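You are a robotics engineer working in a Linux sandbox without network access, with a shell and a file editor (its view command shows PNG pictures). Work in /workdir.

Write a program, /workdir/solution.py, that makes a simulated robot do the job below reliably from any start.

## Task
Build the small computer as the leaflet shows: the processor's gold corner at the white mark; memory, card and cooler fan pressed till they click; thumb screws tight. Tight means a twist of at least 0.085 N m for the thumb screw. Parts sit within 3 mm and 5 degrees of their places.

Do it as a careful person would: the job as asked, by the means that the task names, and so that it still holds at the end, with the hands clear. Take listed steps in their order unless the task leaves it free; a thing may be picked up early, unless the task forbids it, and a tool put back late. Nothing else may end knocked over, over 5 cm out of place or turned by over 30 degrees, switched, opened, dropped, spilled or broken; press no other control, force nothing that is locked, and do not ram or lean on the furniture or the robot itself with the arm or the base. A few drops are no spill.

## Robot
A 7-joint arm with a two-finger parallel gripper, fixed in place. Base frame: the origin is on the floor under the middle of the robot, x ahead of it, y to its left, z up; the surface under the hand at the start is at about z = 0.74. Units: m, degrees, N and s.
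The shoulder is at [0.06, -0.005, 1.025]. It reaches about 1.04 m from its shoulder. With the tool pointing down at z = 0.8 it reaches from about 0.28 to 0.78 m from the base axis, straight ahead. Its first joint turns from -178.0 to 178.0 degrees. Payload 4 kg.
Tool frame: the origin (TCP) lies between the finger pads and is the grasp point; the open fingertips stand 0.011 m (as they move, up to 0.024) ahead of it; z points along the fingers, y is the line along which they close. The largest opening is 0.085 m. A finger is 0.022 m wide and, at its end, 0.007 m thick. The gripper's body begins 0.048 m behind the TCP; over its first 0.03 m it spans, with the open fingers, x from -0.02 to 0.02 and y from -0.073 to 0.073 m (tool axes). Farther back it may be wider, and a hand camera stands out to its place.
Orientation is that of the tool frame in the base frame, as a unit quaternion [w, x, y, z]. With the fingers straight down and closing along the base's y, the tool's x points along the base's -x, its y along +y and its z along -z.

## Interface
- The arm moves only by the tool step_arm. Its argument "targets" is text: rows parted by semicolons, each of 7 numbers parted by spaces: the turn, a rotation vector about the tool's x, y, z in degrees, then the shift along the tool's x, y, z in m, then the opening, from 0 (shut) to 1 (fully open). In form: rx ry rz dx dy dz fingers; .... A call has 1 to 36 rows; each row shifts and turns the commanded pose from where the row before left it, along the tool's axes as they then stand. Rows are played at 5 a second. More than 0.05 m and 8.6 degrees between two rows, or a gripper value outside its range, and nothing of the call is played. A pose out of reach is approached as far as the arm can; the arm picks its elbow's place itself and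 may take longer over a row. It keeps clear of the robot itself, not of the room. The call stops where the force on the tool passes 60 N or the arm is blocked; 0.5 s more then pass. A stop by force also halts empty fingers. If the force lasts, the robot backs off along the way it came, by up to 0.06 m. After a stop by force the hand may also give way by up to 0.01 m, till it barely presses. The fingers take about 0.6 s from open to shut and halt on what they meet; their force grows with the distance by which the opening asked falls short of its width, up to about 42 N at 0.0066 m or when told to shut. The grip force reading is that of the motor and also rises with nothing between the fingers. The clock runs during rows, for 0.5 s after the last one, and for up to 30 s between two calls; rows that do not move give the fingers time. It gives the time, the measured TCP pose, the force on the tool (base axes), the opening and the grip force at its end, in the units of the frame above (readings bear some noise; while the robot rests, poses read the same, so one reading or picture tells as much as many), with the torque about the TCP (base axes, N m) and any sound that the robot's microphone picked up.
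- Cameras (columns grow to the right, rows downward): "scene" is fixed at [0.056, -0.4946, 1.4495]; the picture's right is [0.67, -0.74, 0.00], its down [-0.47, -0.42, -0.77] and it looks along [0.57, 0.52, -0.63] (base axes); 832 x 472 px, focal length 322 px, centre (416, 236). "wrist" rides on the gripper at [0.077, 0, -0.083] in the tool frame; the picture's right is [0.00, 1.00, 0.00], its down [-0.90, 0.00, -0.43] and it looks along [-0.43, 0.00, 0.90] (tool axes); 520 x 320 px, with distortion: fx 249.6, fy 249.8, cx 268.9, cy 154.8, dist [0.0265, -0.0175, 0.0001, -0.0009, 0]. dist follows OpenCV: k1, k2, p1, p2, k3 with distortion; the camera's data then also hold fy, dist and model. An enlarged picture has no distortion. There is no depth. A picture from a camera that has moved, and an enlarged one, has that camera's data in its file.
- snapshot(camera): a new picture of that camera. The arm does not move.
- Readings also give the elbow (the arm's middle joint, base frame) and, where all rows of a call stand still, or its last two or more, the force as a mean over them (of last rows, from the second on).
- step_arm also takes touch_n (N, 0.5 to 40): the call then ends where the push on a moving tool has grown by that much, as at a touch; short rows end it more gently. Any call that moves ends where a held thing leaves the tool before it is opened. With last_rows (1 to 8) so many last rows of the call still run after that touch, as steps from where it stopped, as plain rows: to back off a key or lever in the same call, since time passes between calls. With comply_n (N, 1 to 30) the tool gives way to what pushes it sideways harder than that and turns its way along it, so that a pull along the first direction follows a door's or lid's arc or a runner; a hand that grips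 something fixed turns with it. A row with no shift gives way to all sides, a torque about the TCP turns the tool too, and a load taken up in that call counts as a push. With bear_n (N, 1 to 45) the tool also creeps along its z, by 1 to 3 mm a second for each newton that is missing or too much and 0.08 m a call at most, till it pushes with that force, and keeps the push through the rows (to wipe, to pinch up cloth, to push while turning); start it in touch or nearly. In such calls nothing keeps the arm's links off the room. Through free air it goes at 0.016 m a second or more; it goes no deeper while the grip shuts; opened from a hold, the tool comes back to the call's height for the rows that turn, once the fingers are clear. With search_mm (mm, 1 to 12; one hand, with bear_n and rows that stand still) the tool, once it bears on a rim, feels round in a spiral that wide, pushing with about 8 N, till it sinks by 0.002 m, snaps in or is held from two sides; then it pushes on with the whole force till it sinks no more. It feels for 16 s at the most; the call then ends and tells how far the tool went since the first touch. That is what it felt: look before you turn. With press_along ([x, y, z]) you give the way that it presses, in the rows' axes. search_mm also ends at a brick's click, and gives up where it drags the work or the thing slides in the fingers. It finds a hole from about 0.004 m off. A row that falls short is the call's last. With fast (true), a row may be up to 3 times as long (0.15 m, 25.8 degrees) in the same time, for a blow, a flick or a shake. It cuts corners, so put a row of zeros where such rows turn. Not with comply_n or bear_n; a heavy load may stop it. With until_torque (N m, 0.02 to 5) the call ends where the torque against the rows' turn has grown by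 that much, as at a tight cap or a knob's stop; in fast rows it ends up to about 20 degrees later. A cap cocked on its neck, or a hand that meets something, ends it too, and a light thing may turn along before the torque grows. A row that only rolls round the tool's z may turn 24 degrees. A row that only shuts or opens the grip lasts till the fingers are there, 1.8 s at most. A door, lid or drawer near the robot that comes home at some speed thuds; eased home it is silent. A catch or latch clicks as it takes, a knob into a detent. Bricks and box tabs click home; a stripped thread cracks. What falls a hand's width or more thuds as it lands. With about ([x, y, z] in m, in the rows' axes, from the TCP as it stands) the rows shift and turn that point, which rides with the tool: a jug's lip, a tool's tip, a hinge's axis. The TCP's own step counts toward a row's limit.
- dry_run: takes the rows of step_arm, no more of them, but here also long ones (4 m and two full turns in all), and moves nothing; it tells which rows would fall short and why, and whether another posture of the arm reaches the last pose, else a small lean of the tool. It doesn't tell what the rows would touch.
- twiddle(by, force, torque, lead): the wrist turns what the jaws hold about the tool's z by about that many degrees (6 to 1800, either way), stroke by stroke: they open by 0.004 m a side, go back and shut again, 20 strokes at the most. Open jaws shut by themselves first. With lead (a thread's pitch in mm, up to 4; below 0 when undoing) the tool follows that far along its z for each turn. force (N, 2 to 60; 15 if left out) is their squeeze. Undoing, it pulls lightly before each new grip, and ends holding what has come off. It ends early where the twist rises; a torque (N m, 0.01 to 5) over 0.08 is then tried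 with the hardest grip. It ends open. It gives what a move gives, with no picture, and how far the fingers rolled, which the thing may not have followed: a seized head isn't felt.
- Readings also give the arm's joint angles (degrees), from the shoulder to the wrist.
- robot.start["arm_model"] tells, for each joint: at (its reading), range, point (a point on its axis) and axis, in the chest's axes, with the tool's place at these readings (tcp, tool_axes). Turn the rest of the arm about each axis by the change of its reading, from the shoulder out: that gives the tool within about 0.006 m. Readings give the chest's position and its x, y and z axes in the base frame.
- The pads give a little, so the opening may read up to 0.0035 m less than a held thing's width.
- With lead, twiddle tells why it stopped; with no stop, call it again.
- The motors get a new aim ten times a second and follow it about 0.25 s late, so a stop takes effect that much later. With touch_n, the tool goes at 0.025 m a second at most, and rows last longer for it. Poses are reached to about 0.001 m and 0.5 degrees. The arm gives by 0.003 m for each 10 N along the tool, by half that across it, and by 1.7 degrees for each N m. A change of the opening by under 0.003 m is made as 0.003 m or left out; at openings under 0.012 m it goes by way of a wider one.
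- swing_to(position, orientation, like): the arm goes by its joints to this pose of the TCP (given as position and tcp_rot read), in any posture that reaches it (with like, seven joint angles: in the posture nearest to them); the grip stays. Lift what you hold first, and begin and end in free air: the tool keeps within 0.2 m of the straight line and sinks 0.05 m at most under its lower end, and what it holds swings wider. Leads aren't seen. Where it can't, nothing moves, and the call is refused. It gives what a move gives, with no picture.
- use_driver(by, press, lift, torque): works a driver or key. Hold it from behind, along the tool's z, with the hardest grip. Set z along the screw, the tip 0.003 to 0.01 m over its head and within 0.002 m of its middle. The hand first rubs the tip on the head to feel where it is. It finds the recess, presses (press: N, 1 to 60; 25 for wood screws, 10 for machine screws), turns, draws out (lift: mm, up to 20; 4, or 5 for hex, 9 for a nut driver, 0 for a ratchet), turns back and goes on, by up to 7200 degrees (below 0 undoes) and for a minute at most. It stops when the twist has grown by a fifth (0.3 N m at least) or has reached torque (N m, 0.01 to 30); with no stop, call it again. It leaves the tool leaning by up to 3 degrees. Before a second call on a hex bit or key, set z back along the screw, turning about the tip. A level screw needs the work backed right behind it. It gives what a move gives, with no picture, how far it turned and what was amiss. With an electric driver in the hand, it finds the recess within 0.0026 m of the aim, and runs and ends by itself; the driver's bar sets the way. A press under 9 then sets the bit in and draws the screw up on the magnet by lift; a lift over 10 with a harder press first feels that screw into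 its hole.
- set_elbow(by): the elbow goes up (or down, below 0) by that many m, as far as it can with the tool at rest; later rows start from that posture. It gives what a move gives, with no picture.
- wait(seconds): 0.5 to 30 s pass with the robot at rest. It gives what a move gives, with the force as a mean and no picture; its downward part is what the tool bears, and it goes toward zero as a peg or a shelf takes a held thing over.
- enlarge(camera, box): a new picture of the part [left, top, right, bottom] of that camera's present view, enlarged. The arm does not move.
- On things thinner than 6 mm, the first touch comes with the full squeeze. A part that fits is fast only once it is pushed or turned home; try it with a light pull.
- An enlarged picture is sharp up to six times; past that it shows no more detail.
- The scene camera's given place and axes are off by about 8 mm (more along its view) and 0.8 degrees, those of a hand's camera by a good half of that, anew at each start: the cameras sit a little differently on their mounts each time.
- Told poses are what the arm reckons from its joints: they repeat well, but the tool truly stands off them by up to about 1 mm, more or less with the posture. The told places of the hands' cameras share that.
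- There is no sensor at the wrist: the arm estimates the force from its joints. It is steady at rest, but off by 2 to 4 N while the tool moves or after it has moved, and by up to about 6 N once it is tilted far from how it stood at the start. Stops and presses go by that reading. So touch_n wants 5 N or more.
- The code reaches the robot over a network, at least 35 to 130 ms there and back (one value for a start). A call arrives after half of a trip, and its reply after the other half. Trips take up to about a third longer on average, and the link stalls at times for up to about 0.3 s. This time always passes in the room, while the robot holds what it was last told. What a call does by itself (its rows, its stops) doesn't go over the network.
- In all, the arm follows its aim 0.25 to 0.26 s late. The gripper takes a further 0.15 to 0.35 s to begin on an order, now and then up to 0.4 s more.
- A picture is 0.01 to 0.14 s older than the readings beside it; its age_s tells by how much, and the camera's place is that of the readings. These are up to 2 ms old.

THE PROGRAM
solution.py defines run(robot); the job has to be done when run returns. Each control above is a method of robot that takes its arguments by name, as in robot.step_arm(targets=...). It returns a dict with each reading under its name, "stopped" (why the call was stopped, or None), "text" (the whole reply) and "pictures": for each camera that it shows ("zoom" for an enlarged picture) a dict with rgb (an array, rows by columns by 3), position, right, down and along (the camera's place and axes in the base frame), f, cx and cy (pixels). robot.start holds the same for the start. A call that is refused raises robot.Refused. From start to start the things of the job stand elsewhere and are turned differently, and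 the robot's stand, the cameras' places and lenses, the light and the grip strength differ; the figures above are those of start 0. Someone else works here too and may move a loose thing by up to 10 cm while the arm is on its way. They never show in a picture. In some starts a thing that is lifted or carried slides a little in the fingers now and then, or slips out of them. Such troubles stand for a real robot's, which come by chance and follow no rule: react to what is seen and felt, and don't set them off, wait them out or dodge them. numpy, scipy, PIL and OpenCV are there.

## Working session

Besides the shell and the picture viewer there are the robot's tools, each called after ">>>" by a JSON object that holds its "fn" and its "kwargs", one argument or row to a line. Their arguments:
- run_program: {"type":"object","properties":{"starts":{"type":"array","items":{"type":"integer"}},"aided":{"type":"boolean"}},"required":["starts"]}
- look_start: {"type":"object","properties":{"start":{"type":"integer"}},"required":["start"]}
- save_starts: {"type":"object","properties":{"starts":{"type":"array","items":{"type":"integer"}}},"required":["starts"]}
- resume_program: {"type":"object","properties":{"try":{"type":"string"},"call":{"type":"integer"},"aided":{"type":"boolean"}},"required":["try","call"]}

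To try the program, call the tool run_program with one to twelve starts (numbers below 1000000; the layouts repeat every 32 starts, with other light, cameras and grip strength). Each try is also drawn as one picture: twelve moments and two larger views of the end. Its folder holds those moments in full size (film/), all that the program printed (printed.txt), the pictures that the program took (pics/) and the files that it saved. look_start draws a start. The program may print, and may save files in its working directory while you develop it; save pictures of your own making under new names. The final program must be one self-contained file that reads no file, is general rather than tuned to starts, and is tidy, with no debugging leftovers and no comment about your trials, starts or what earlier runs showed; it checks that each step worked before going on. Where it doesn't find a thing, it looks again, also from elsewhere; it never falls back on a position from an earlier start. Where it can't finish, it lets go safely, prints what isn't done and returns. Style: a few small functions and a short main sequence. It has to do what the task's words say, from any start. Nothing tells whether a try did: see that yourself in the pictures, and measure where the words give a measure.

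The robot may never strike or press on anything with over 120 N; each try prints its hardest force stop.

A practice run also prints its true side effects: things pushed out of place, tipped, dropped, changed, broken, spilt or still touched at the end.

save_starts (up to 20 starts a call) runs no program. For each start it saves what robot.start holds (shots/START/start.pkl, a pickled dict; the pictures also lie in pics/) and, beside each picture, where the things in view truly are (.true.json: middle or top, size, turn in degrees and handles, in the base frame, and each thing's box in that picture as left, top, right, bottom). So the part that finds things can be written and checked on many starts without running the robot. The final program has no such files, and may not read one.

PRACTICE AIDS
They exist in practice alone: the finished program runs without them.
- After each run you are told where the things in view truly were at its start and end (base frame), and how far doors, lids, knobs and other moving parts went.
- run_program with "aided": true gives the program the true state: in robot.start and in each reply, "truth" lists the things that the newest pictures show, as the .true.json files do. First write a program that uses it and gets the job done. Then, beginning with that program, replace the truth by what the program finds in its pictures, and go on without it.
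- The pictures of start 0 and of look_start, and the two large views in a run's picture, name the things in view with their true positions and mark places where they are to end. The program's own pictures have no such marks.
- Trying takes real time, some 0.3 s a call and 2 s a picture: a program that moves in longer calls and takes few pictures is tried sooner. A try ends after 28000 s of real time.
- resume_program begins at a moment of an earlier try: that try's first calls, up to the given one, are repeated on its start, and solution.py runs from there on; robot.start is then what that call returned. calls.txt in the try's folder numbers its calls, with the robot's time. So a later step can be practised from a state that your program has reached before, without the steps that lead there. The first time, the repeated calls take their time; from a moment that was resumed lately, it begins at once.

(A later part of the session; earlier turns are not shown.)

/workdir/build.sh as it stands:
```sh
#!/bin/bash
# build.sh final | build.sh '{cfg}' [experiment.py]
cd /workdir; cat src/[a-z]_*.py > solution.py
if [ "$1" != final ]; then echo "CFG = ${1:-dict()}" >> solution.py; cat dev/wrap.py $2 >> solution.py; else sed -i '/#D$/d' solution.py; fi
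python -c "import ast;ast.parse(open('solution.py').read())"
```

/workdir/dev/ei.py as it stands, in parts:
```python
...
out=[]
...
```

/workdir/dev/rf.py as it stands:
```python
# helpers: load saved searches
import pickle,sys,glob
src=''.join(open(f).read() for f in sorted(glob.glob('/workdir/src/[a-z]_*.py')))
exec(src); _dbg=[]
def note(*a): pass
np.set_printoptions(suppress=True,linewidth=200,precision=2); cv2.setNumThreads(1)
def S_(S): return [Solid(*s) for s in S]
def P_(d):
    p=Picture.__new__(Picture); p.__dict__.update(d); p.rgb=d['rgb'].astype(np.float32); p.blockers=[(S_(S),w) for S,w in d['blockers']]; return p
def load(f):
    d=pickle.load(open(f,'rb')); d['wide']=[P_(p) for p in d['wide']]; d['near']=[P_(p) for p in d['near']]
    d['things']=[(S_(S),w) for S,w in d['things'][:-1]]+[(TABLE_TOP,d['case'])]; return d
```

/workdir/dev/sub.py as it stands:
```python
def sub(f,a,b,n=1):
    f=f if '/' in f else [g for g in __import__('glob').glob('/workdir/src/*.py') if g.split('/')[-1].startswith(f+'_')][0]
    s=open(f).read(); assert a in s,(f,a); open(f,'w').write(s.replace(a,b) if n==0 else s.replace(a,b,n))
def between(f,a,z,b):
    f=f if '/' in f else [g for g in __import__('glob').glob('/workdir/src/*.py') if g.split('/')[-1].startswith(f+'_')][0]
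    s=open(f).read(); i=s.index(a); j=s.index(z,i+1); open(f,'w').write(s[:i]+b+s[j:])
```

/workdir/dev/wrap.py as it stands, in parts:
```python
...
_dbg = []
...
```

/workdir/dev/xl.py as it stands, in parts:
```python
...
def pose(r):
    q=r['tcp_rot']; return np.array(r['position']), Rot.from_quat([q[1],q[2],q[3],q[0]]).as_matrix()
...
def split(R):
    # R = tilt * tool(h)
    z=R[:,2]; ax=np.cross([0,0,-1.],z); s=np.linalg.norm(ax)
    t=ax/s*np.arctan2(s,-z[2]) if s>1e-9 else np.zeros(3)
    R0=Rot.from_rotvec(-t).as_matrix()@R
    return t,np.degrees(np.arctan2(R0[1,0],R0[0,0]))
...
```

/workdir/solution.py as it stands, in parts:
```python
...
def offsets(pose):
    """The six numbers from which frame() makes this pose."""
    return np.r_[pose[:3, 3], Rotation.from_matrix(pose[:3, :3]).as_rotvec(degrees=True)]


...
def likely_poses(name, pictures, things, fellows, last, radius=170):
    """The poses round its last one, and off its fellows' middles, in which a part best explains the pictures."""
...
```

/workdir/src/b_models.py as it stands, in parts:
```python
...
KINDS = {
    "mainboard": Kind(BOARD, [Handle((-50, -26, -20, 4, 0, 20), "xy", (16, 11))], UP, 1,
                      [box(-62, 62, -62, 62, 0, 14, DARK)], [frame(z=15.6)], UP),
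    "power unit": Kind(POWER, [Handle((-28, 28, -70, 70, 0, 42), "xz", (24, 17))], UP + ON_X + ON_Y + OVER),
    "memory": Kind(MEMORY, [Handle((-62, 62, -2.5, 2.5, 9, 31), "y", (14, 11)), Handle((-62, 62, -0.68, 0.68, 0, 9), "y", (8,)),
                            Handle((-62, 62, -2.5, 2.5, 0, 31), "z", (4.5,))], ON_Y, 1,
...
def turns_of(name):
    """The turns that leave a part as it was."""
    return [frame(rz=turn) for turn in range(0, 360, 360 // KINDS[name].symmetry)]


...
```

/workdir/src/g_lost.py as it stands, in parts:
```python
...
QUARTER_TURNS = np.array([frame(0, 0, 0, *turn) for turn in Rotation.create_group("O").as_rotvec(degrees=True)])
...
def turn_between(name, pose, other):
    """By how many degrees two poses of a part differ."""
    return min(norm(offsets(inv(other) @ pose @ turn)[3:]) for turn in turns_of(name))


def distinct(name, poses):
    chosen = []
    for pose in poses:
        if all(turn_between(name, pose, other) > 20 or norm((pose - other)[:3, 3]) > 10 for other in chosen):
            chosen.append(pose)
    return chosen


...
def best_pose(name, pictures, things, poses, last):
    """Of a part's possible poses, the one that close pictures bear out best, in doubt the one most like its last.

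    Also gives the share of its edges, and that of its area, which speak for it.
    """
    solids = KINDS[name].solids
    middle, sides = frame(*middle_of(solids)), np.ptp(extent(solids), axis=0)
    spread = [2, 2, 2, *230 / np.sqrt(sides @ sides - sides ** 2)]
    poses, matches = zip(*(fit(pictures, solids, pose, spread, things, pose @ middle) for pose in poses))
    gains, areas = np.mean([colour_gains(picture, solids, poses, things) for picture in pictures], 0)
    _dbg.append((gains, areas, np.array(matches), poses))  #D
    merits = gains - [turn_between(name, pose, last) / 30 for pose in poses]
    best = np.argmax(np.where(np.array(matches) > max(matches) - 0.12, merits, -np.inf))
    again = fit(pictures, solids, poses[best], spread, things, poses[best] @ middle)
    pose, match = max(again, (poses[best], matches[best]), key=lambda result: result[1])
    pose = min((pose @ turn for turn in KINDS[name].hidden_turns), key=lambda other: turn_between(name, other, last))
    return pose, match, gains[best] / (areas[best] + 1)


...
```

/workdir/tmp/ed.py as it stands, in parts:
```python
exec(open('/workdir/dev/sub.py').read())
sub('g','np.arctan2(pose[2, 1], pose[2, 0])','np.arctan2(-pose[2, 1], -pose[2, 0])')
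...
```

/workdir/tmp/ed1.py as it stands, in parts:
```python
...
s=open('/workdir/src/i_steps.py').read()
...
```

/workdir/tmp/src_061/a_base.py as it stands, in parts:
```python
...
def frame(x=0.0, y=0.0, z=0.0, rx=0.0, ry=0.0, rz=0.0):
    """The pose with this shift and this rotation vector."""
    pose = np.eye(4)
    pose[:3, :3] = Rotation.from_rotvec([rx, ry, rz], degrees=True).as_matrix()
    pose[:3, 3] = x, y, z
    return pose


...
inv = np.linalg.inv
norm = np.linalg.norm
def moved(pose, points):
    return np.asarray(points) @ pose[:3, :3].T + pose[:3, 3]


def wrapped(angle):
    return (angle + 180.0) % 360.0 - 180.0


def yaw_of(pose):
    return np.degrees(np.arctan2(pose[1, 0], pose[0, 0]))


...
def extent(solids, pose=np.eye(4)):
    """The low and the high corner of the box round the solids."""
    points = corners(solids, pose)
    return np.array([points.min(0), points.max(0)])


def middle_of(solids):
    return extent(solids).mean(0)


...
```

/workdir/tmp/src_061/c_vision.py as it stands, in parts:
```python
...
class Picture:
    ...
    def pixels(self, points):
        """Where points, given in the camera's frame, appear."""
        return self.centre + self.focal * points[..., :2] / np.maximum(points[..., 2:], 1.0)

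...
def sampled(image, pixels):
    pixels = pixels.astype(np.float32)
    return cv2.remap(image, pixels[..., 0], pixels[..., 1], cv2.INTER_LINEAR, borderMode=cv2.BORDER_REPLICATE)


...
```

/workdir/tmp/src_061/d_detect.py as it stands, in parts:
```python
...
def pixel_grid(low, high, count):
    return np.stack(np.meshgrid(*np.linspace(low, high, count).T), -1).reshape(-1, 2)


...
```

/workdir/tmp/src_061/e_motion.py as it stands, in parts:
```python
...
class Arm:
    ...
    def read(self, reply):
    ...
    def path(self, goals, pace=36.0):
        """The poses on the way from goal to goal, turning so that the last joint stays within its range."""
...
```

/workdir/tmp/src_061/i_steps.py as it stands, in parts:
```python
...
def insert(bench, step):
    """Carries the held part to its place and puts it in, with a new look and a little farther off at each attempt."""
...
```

View /workdir/tmp/m.png

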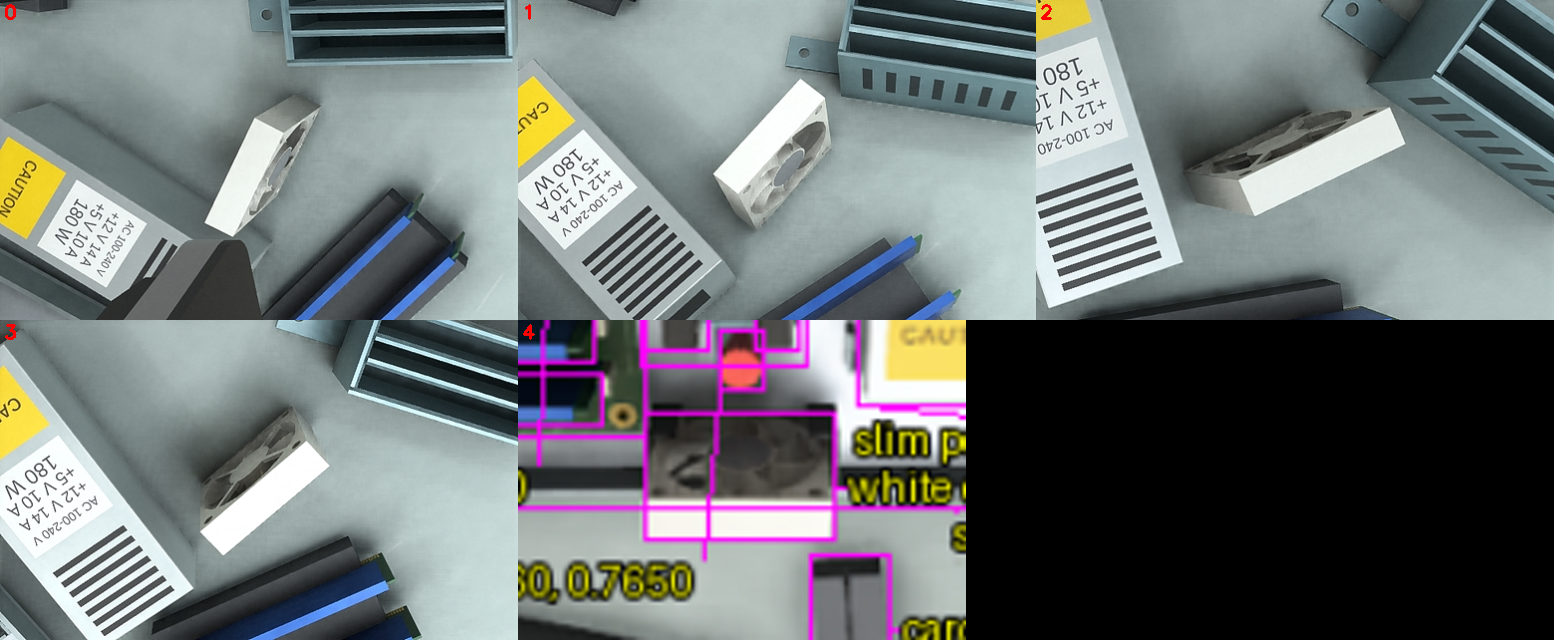

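```bash
cd /workdir; ls runs/*/lost*.pkl | wc -l; find runs -name "lost*.pkl" -size +10k | cut -d/ -f2 | cut -d_ -f1 | sort | uniq -c | tr '\n' ';'; python - <<'E'
import pickle,glob,collections,os
c=collections.Counter()
for f in sorted(glob.glob('/workdir/runs/*/lost*.pkl')):
    if os.path.getsize(f)<10000: continue
    try: d=pickle.load(open(f,'rb'))
    except Exception as e: continue
    if isinstance(d,dict) and 'near' in d and 'things' in d: c[d['name']]+=1; t=d['truth']
print(c); print(t)
E
ls tmp/lf | wc -l
```

```text
216
      6 025;     83 026;     69 027;      2 059;     18 060;     38 062;Counter({'case fan': 47, 'thumb screw': 44, 'memory': 34, 'processor': 20, 'card': 19, 'drive': 13, 'cage': 12, 'cooler fan': 11, 'power unit': 8, 'heatsink': 7, 'mainboard': 1})
{'name': 'white case fan', 'centre': [0.34, -0.583, 0.747], 'size': [0.06, 0.015, 0.06], 'yaw': 116.0, 'tilt': 90, 'foot_top_z': [0.74, 0.755]}
414
```

```bash
cd /workdir && cat > dev/bp.py <<'E'
exec(open('/workdir/dev/rf.py').read()); import os
half=int(sys.argv[1]); out={}
fs=[f for f in sorted(glob.glob('/workdir/runs/*/lost*.pkl'),reverse=True) if os.path.getsize(f)>10000]
for f in fs[half::2]:
    try: d=load(f); name=d['name']; t=d['truth']; pose=d['pose']
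    except Exception as e: continue
    S=KINDS[name].solids; mid=frame(*middle_of(S))
    if name=='thumb screw' or not t or norm(1000*np.array(t['centre'])-(pose@mid)[:3,3])>8: continue
    twins=[q for q in QUARTER_TURNS if np.allclose(extent(S,q@inv(mid)),extent(S,inv(mid)),0.4)]
    poses=[p@inv(mid) for p in distinct(name,[pose@mid]+[pose@mid@q for q in twins])]
    if name=='case fan': poses=[pose,pose@frame(rz=180)]
    best_pose(name,d['near'],d['things'],poses[:8],d['lost']); out[f]=(name,t,d['lost'],*_dbg[-1])
    pickle.dump(out,open('/workdir/tmp/bp%d.pkl'%half,'wb'))
print(len(out))
E
export OMP_NUM_THREADS=1; (timeout 500 python dev/bp.py 0 & timeout 500 python dev/bp.py 1; wait) 2>&1 | tail -5
python - <<'E'
exec(open('/workdir/dev/rf.py').read())
D={}
for h in (0,1): D.update(pickle.load(open('/workdir/tmp/bp%d.pkl'%h,'rb')))
for f,(name,t,last,g,a,m,ps) in sorted(D.items(),key=lambda x:(x[1][0],x[0])):
    ok=[any(abs(np.degrees(np.arccos(np.clip(q[2,2],-1,1)))-t['tilt'])<15 and (abs(q[2,0])>.9 or abs(wrapped(yaw_of(q)-t['yaw']))<15) for q in [p@s@h for s in turns_of(name) for h in KINDS[name].hidden_turns]) for p in ps]
    o=[k for k in np.argsort(-g) if m[k]>m.max()-.2][:4]
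    print(f.split('/')[-2][:3]+f.split('start')[1].replace('lost','')[:-4].rjust(7),name[:6].ljust(6),'a%4d'%a[0],' | '.join('%s g%4d m%.2f t%3d'%('*' if ok[k] else ' ',g[k],m[k],turn_between(name,ps[k],last)) for k in o))
E
```

```text
40
40
059   8/01 cage   a6170 * g2126 m0.81 t  0
060 230/06 cage   a6427 * g2523 m0.66 t  0 |   g1601 m0.48 t175 |   g1023 m0.46 t179
060 230/07 cage   a6736 * g2599 m0.72 t 10
060 231/01 cage   a6450 * g2582 m0.64 t  0 |   g1840 m0.48 t177
060 234/01 cage   a6362 * g2432 m0.74 t  0 |   g1569 m0.57 t174
027  11/08 card   a3716 * g1478 m0.78 t 93
027  11/09 card   a1189 * g 630 m0.73 t  3
027   3/15 card   a3872 * g2019 m0.70 t 88
027   3/16 card   a1235 * g 631 m0.63 t  1
027   3/17 card   a3734 * g1864 m0.79 t  0
027   3/18 card   a1264 * g 689 m0.69 t  2
027   8/09 card   a3544 * g2786 m0.74 t108
027   8/10 card   a3849 * g3069 m0.74 t  7
027   8/11 card   a3839 * g3032 m0.77 t  8
027   9/14 card   a3709 * g1441 m0.76 t100
027   9/15 card   a1344 * g 593 m0.75 t  4
060 237/02 card   a1280 * g 661 m0.75 t  1
059 223/01 case f a2024 * g 192 m0.63 t  0 |   g 171 m0.57 t179
060 237/04 case f a2077   g 450 m0.51 t179 | * g 449 m0.58 t  0
060 237/05 case f a3778 * g1588 m0.78 t 70 |   g1272 m0.68 t178
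062 257/01 case f a3865 * g1462 m0.89 t 90 | * g1152 m0.78 t167
062 257/02 case f a1841 * g 380 m0.79 t  0 | * g 348 m0.72 t179
062 259/01 case f a3854 * g1505 m0.88 t 92 | * g1166 m0.75 t170
062 265/01 case f a1694 * g 633 m0.65 t152 | * g 631 m0.72 t 28
062 269/01 case f a2064   g 697 m0.69 t179 | * g 689 m0.78 t 90
062 269/02 case f a1737 * g 675 m0.79 t179 |   g 649 m0.75 t 89
062 269/03 case f a3855 * g1878 m0.87 t 92 | * g1570 m0.75 t163
062 269/04 case f a2038 * g 728 m0.69 t  0 | * g 695 m0.62 t179
062 273/01 case f a2010 * g 807 m0.78 t 18 |   g 790 m0.67 t161
062 276/01 case f a3828 * g1592 m0.75 t100 | * g1271 m0.64 t176
062 276/02 case f a3850 * g1557 m0.68 t  0 | * g1247 m0.60 t179
062 276/03 case f a2107 * g 655 m0.59 t  0 |   g 621 m0.54 t179
062 278/01 case f a3826 * g1316 m0.86 t 95 | * g1302 m0.73 t169
062 278/02 case f a3850 * g 989 m0.90 t  0 | * g 953 m0.76 t179
062 278/03 case f a2091 * g 814 m0.76 t  0 | * g 783 m0.67 t179
062 280/01 case f a1714 * g 580 m0.81 t 10 |   g 565 m0.77 t169
062 283/01 case f a3845 * g1621 m0.84 t 97 | * g1260 m0.72 t164
062 283/02 case f a3800 * g1557 m0.85 t  0 | * g1196 m0.73 t179
027  11/07 cooler a2748 * g1247 m0.89 t  6 |   g1039 m0.90 t179
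027   8/08 cooler a2732 * g1271 m0.86 t  1 |   g1075 m0.85 t179
027   9/12 cooler a2738 * g1305 m0.80 t 13 |   g1081 m0.81 t179
027   9/13 cooler a2737 * g1305 m0.84 t  0 |   g1078 m0.84 t179
060 240/02 heatsi a3564 * g 507 m0.83 t  0
060 240/01 mainbo a26761 * g11230 m0.71 t  7
027  11/10 memory a1099 * g 499 m0.71 t  6 |   g 467 m0.65 t177
027   3/19 memory a4039 * g2381 m0.71 t 87 |   g1904 m0.69 t176
027   3/20 memory a3988 * g2829 m0.77 t103 |   g2219 m0.68 t 89
027   3/21 memory a 371 * g  15 m0.81 t178 |   g -10 m0.68 t 89 |   g -12 m0.75 t 90
027   3/22 memory a 311 * g   6 m0.83 t  0 |   g -24 m0.70 t179 |   g -34 m0.83 t179 |   g -38 m0.66 t179
027   3/23 memory a1421 * g 527 m0.67 t174 | * g 456 m0.63 t 90
027   3/24 memory a1391 * g 513 m0.70 t  0 | * g 443 m0.64 t179
027   3/25 memory a1419 * g 514 m0.67 t  0 | * g 444 m0.62 t179
027   8/12 memory a3821 * g2092 m0.85 t110 |   g1716 m0.84 t178
027   8/13 memory a3811 * g2051 m0.87 t  4 |   g1677 m0.86 t178
027   8/14 memory a1396 * g 197 m0.55 t 66 |   g 168 m0.52 t178 |   g -11 m0.48 t179 |   g -34 m0.49 t110
027   8/15 memory a1378 * g 456 m0.75 t  0 | * g 403 m0.70 t179
027   8/16 memory a1385 * g 348 m0.84 t  0 | * g 286 m0.79 t179
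027   9/16 memory a4034 * g1911 m0.75 t 88 |   g1582 m0.74 t167
027   9/17 memory a3915 * g2333 m0.82 t105 |   g1855 m0.73 t 74
027   9/18 memory a1561 * g 552 m0.73 t  1 | * g 444 m0.66 t179
060 230/01 memory a1411 * g 430 m0.61 t 11 |   g 407 m0.55 t173
060 230/02 memory a3999 * g2057 m0.82 t 90 |   g1665 m0.80 t175
060 230/03 memory a3838 * g1973 m0.75 t101 |   g1572 m0.67 t 78
060 230/04 memory a3533 * g1861 m0.78 t 61 |   g1498 m0.70 t118
060 230/05 memory a1555 * g 378 m0.81 t  8 | * g 298 m0.78 t171
060 237/03 power  a9568 * g2352 m0.76 t  1 |   g1150 m0.78 t179 |   g1150 m0.78 t179
060 239/01 power  a9479 * g2031 m0.90 t  0 |   g 807 m0.92 t179 |   g 807 m0.92 t179
027  11/05 proces a1273   g 659 m0.64 t160 | * g 659 m0.64 t179 |   g 647 m0.61 t165 |   g 646 m0.61 t166
027  11/06 proces a1383 * g 562 m0.77 t 67 |   g 486 m0.70 t179
027   3/09 proces a1392 * g 554 m0.64 t176 |   g 553 m0.64 t173 |   g 543 m0.59 t177 |   g 542 m0.59 t173
027   3/10 proces a1391   g 551 m0.54 t179 | * g 550 m0.54 t  0 |   g 541 m0.49 t 90 |   g 540 m0.50 t 89
027   3/11 proces a1392   g 550 m0.52 t179 | * g 550 m0.52 t  1 |   g 538 m0.47 t 90 |   g 538 m0.47 t 89
027   3/12 proces a1389 * g 549 m0.54 t  0 |   g 549 m0.54 t179 |   g 539 m0.48 t 90 |   g 538 m0.48 t 89
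027   3/13 proces a1390   g 526 m0.54 t179 | * g 526 m0.55 t  0 |   g 516 m0.49 t 90 |   g 516 m0.49 t 89
027   3/14 proces a1388 * g 552 m0.59 t  0 |   g 552 m0.59 t179 |   g 540 m0.52 t 90 |   g 540 m0.53 t 89
027   8/07 proces a1344 * g 566 m0.77 t 24 |   g 496 m0.67 t163
027   9/09 proces a1196 * g 556 m0.64 t 33 |   g 485 m0.58 t158 |   g 468 m0.50 t 71 |   g 466 m0.50 t113
027   9/10 proces a1306 * g 605 m0.66 t 11 |   g 523 m0.59 t179 |   g 502 m0.49 t 90 |   g 502 m0.49 t 90
027   9/11 proces a1382 * g 432 m0.66 t  0 |   g 384 m0.61 t179 |   g-109 m0.46 t179 |   g-112 m0.47 t179
060 237/01 proces a1379 * g 678 m0.49 t  1 |   g 588 m0.42 t178 |   g   7 m0.37 t179 |   g   6 m0.39 t179
```

```bash
cd /workdir && python - <<'E'
exec(open('/workdir/dev/sub.py').read())
sub('g','''    merits = gains - [turn_between(name, pose, last) / 30 for pose in poses]''',
'''    merits = gains + areas.mean() * np.array(matches) / 2 - [turn_between(name, pose, last) / 30 for pose in poses]''')
E
cat > dev/fb.py <<'E'
exec(open('/workdir/dev/rf.py').read())
D={}
for h in (0,1): D.update(pickle.load(open('/workdir/tmp/bp%d.pkl'%h,'rb')))
F=[]
for f,(name,t,last,g,a,m,ps) in sorted(D.items()):
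    if name!='case fan': continue
    p=ps[m.argmax()]
    ok=[q for q in [p@h for h in KINDS[name].hidden_turns] if abs(np.degrees(np.arccos(np.clip(q[2,2],-1,1)))-t['tilt'])<15 and (abs(q[2,0])>.9 or abs(wrapped(yaw_of(q)-t['yaw']))<15)]
    F.append((f[14:].replace('_start','/').replace('lost','')[:-4],load(f)['near'],ok))
HUB=frame(z=30,rx=90)
def rect(p,pose,z,n=240):
    pts=np.c_[pixel_grid([-30,30],[30,-30],n),np.full(n*n,z)]
    return sampled(p.rgb,p.pixels(moved(inv(p.pose)@pose@HUB,pts)).reshape(n,n,2))
def facing(p,pose):
    e=(inv(pose@HUB)@p.pose)[:3,3]; return e[2]/norm(e)
E
OMP_NUM_THREADS=1 python - <<'E'
exec(open('/workdir/dev/fb.py').read())
ims=[];lab=[]
for f,near,ok in F:
    fc=[facing(p,ok[0]) for p in near]; print(f,len(ok),np.round(fc,2))
for s in (1,-1):
  k=0
  for f,near,ok in F:
    fc=np.array([facing(p,ok[0]) for p in near])*s
    if len(ok)==1 and fc.max()>.3 and k<10: ims.append(rect(near[fc.argmax()],ok[0],6.5*s)[...,::-1].clip(0,255).astype(np.uint8)); lab.append(f); k+=1
sys.path.insert(0,'tmp'); import mm
mm.M(ims,w=300,h=300,c=5,labels=lab)
E
```

```text
059/223/01 1 [ 0.21 -0.28 -0.25  0.24]
060/237/04 1 [ 0.21  0.25 -0.36 -0.22]
060/237/05 1 [-0.81 -0.78 -0.96 -0.97]
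062/257/01 1 [-0.97 -0.94 -0.92 -0.98]
062/257/02 2 [-0.27  0.1   0.41  0.03]
062/259/01 1 [-0.92 -0.98 -0.92 -0.94]
062/265/01 2 [-0.01  0.33  0.11 -0.2 ]
062/269/01 1 [ 0.18  0.32 -0.21 -0.28]
062/269/02 1 [ 0.02 -0.27  0.06  0.33]
062/269/03 1 [-0.91 -0.97 -0.9  -0.95]
062/269/04 2 [ 0.25 -0.24 -0.2   0.28]
062/273/01 1 [ 0.25 -0.29 -0.26  0.24]
062/276/01 1 [-0.92 -0.94 -0.94 -1.  ]
062/276/02 1 [-0.91 -0.94 -0.92 -0.95]
062/276/03 1 [ 0.4  -0.2  -0.3   0.22]
062/278/01 1 [0.97 0.94 0.94 1.  ]
062/278/02 1 [0.99 0.96 0.92 0.96]
062/278/03 2 [ 0.4   0.13 -0.38 -0.11]
062/280/01 1 [-0.04 -0.01 -0.3  -0.27]
062/283/01 1 [-0.92 -0.93 -0.92 -0.99]
062/283/02 1 [-0.99 -0.93 -0.91 -0.97]
```

View /workdir/tmp/m.png

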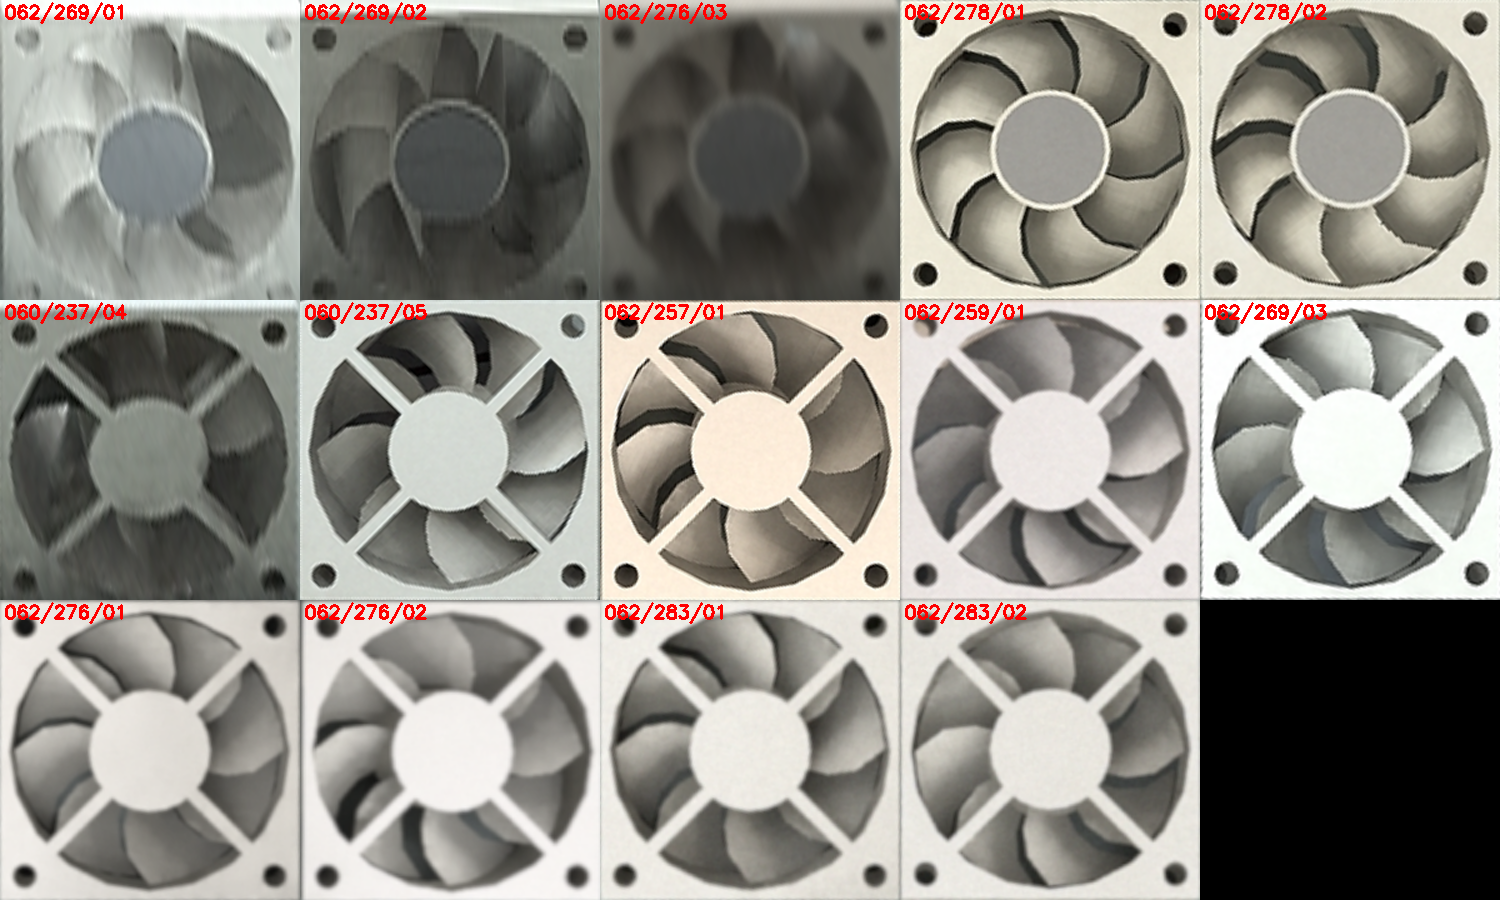

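```bash
cd /workdir && OMP_NUM_THREADS=1 python - <<'E'
exec(open('/workdir/dev/fb.py').read())
R=np.arange(14,26,1.5); A=np.arange(0,360,1.0)
def ring(p,pose,z):
    pts=np.stack(np.broadcast_arrays(R[:,None]*np.cos(np.radians(A)),R[:,None]*np.sin(np.radians(A)),z),-1)
    return np.log(sampled(p.rgb,p.pixels(moved(inv(p.pose)@pose@HUB,pts))).mean(-1)+20)
for s in (1,-1):
  for z in (7,6,5,4,3):
    prof=np.mean([ring(p,ok[0],s*z).reshape(len(R),9,40).mean(1) for f,near,ok in F if len(ok)==1 for p in near if facing(p,ok[0])*s>.7],0)
    st=np.roll(prof,-1,1)-np.roll(prof,1,1)
    print(s,z,'up',st.argmax(1),st.max(1).mean().round(2),'down',st.argmin(1),st.min(1).mean().round(2))
    prof=np.mean([ring(p,ok[0],s*z).reshape(len(R),9,40).mean(1) for f,near,ok in F if len(ok)==1 for p in near if .7>facing(p,ok[0])*s>.2],0)
    st=np.roll(prof,-2,1)-np.roll(prof,2,1)
    print('   standing  up',st.argmax(1),st.max(1).mean().round(2),'down',st.argmin(1),st.min(1).mean().round(2))
print(R)
E
```

```text
1 7 up [20 16 37 24 26  3  1  9] 0.06 down [13 14 15 17 19  0 24 27] -0.08
   standing  up [30 24 25 27 27 31 34 34] 0.04 down [ 2  8 11 13 19 36 39  1] -0.03
1 6 up [20 26 22 24 25  3  1 29] 0.07 down [12 13  5 17  9 10 19 27] -0.08
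   standing  up [22 24 24 25 27 26 29  8] 0.04 down [38 13  9 13 14 15 17 19] -0.04
1 5 up [35 35 22 24 25 27 31 29] 0.05 down [ 7  8  4  6  8 10 13 17] -0.06
   standing  up [19 35 20  2  5  7  8 34] 0.03 down [13 29 13 18 23 27 24 24] -0.03
1 4 up [34 35 22 24 25 36  0  3] 0.04 down [ 9  6  7  5 11 10 12 11] -0.04
   standing  up [ 4  9 17  5  8  6  8 11] 0.03 down [28 24 36 18 14 24 37 35] -0.03
1 3 up [22 22 30 39 26 24 27 38] 0.04 down [ 8  8 15  7  9  8 11 14] -0.05
   standing  up [10  2 28 28 20 21 20 16] 0.02 down [20 20 22 20 14  2 10 38] -0.03
-1 7 up [28 28  8 12 22 31 12 21] 0.03 down [22 21 21  9 19 19 38 28] -0.03
   standing  up [13 12 13 13  0  1  1  2] 0.04 down [34 33 32 22 22 22 21 22] -0.05
-1 6 up [27 27 32  4 31 13 12 12] 0.02 down [13 23 15 17 29  5 38 28] -0.03
   standing  up [28 21 32 33 19 19 21 20] 0.04 down [ 2  0  0  1  0 28 30 33] -0.04
-1 5 up [20  1 32  4  6 13 12 14] 0.03 down [23 14 39 37 19  6 28 27] -0.03
   standing  up [16 17 17 22 21 23 23 23] 0.03 down [37 39  5  3 33 35 38 39] -0.03
-1 4 up [ 1  2 12  5 16 18 11 14] 0.02 down [17 16 25 37 19 36 25 27] -0.02
   standing  up [ 7 28 10  5  9 15 38 38] 0.03 down [ 1  1 37 32 28 31 30 13] -0.02
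-1 3 up [12  3 13  6 17  0 18 15] 0.02 down [ 8 16 36  3 23 23 25 27] -0.02
   standing  up [38 24 19 30  2 11  3 10] 0.02 down [10 15 13 10 24 23 22 23] -0.02
[14.  15.5 17.  18.5 20.  21.5 23.  24.5]
```

```bash
cd /workdir && OMP_NUM_THREADS=1 python - <<'E'
exec(open('/workdir/dev/fb.py').read())
R=np.arange(15,24,1.5); A=np.arange(0,360,1.0)
def ring(p,pose,z):
    pts=np.stack(np.broadcast_arrays(R[:,None]*np.cos(np.radians(A)),R[:,None]*np.sin(np.radians(A)),z),-1)
    return np.log(sampled(p.rgb,p.pixels(moved(inv(p.pose)@pose@HUB,pts))).mean(-1)+20)
sp=np.mean([abs(np.fft.rfft(ring(p,ok[0],6),axis=1)).mean(0) for f,near,ok in F for p in near if facing(p,ok[0])>.7],0)
print({k:round(sp[k],1) for k in range(5,13)})
E
```

```text
{5: np.float32(2.5), 6: np.float32(4.2), 7: np.float32(16.0), 8: np.float32(63.0), 9: np.float32(12.9), 10: np.float32(3.5), 11: np.float32(2.9), 12: np.float32(2.6)}
```

```bash
cd /workdir
cat > dev/pc.py <<'E'
# pc.py RUN start:x:y:yaw ... (board middle, mm) -> montage of the last picture showing the processor in its socket, and of the end view
import sys,glob,json,cv2,numpy as np
sys.path.insert(0,'/workdir/tmp'); import mm
ims=[];lab=[];ends=[]
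for a in sys.argv[2:]:
    s,x,y,w=a.split(':'); w=np.radians(float(w)); R=np.array([[np.cos(w),-np.sin(w)],[np.sin(w),np.cos(w)]]); d='/workdir/runs/%s_start%s'%(sys.argv[1],s)
    g=np.stack(np.meshgrid(np.linspace(-36,36,240)+14,np.linspace(36,-36,240)+18),-1)@R.T+[float(x),float(y)]; P=np.dstack([g,np.full(g.shape[:2],765.)]); best=None
    for f in sorted(glob.glob(d+'/pics/*_zoom.json'),key=lambda f:int(f.split('/')[-1].split('_')[0])):
        j=json.load(open(f)); q=(P-1000*np.array(j['position']))@np.array([j['right'],j['down'],j['along']]).T
        if q[...,2].min()<20: continue
        uv=(q[...,:2]/q[...,2:]*j['f']+[j['cx'],j['cy']]).astype(np.float32)
        if not (0<uv[120,120,0]<520 and 0<uv[120,120,1]<320): continue
        o=cv2.remap(cv2.imread(f[:-4]+'png'),uv[...,0],uv[...,1],cv2.INTER_LINEAR); h=cv2.cvtColor(o[60:180,60:180],cv2.COLOR_BGR2HSV)
        n=((h[...,0]>17)&(h[...,0]<35)&(h[...,1]>95)&(h[...,2]>120)).sum()
        if 300<n<1500: best=o,f.split('/')[-1][:4]
    ims.append(best[0] if best else np.zeros((240,240,3),np.uint8)); lab.append(s+' '+(best[1] if best else '')); ends.append(cv2.imread(d+'/film.png')[603:1000,640:])
mm.M(ims,w=240,h=240,c=6,labels=lab); mm.M(ends,out='/workdir/tmp/m2.png',w=520,h=325,c=3,labels=[l[:4] for l in lab])
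E
python dev/pc.py 061 257:356:462:-45 259:392:427:-45 261:427:392:-45 265:392:498:-45 269:529:26:-90 273:427:462:-45 276:462:427:-45 278:392:427:-45 280:629:-25:-90 283:528:-75:-90 285:391:498:-45 287:427:462:-45
python - <<'E'
import sys,glob; sys.path.insert(0,'/workdir/tmp'); import mm
fs=sorted(glob.glob('/workdir/runs/061_start283/pics/*_zoom.png'),key=lambda f:int(f.split('/')[-1].split('_')[0]))
mm.M([fs[k] for k in (-4,-14,-24,-35,-46,-57)],out='/workdir/tmp/m3.png',w=520,h=320)
E
```

```text
(no output)
```

View /workdir/tmp/m.png

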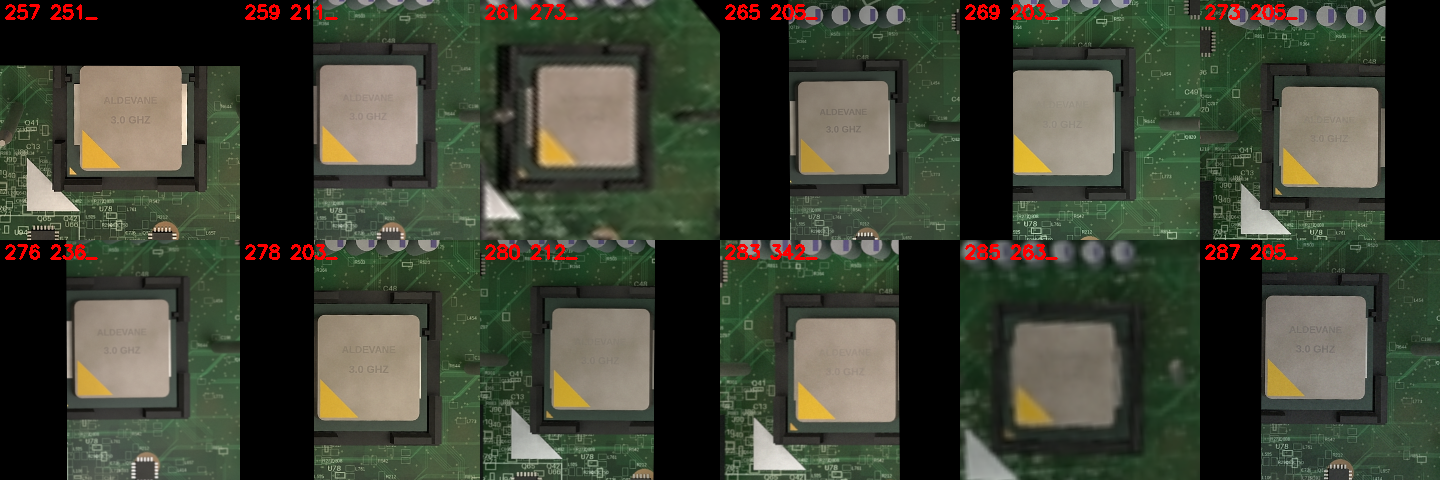

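View /workdir/tmp/m3.png

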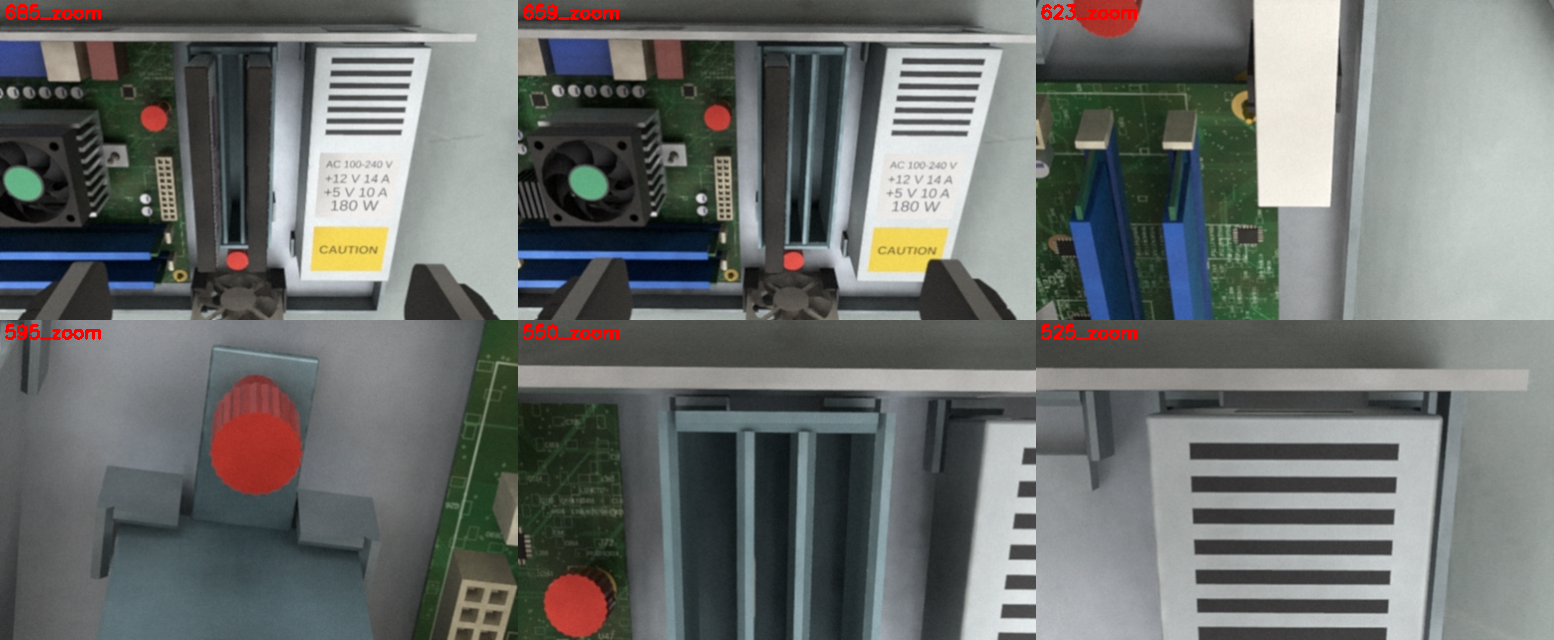

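```bash
cd /workdir && ./build.sh final; grep -n "note(\|_L\[\|CFG\|#D\|open(\|_dbg\|_dump" solution.py; OMP_NUM_THREADS=1 python - <<'E'
exec(open('dev/rf.py').read())
for f in ('runs/062_start269/lost01.pkl','runs/060_start237/lost04.pkl','runs/060_start230/lost01.pkl'):
    d=load(f); name=d['name']
    poses,score=likely_poses(name,d['wide'],d['things'],[],d['lost']); poses+=[d['lost']]
    p,m,s=best_pose(name,d['near'],d['things'],poses,d['lost']); print(f,offsets(inv(d['lost'])@p).round(0),round(m,2),round(s,2))
E
cp solution.py tmp/final_063.py; diff tmp/final_061.py solution.py
```

```text
runs/062_start269/lost01.pkl [ 0.  0. -1.  0.  0.  0.] 0.78 0.34
runs/060_start237/lost04.pkl [-0.  1.  0.  0. -0.  0.] 0.58 0.23
runs/060_start230/lost01.pkl [  81.  -16. -101.   -1.    0.   -7.] 0.63 0.31
214,215c214,216
< # in other poses. Which way round it is shows best from the heading called front.
< Kind = namedtuple("Kind", "solids handles sides symmetry stand seats slots front", defaults=(1, [], [frame()], [], None))
---
> # in other poses. Which way round it is shows best from the heading called front; its hidden turns do not show at all.
> Kind = namedtuple("Kind", "solids handles sides symmetry stand seats slots front hidden_turns",
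>                   defaults=(1, [], [frame()], [], None, [frame()]))
240c241,242
<     "case fan": Kind(FAN, [Handle((-30, 30, -7.5, 7.5, 0, 60), "yxz", (20, 13))], UP + ON_Y + ON_X + OVER, front=90),
---
>     "case fan": Kind(FAN, [Handle((-30, 30, -7.5, 7.5, 0, 60), "yxz", (20, 13))], UP + ON_Y + ON_X + OVER, front=90,
>                      hidden_turns=[frame(z=30, ry=turn) @ frame(z=-30) for turn in range(0, 360, 90)]),
1262c1264
<     merits = gains - [turn_between(name, pose, last) / 30 for pose in poses]
---
>     merits = gains + areas.mean() * np.array(matches) / 2 - [turn_between(name, pose, last) / 30 for pose in poses]
1265c1267,1269
<     return *max(again, (poses[best], matches[best]), key=lambda result: result[1]), gains[best] / (areas[best] + 1)
---
>     pose, match = max(again, (poses[best], matches[best]), key=lambda result: result[1])
>     pose = min((pose @ turn for turn in KINDS[name].hidden_turns), key=lambda other: turn_between(name, other, last))
>     return pose, match, gains[best] / (areas[best] + 1)
```

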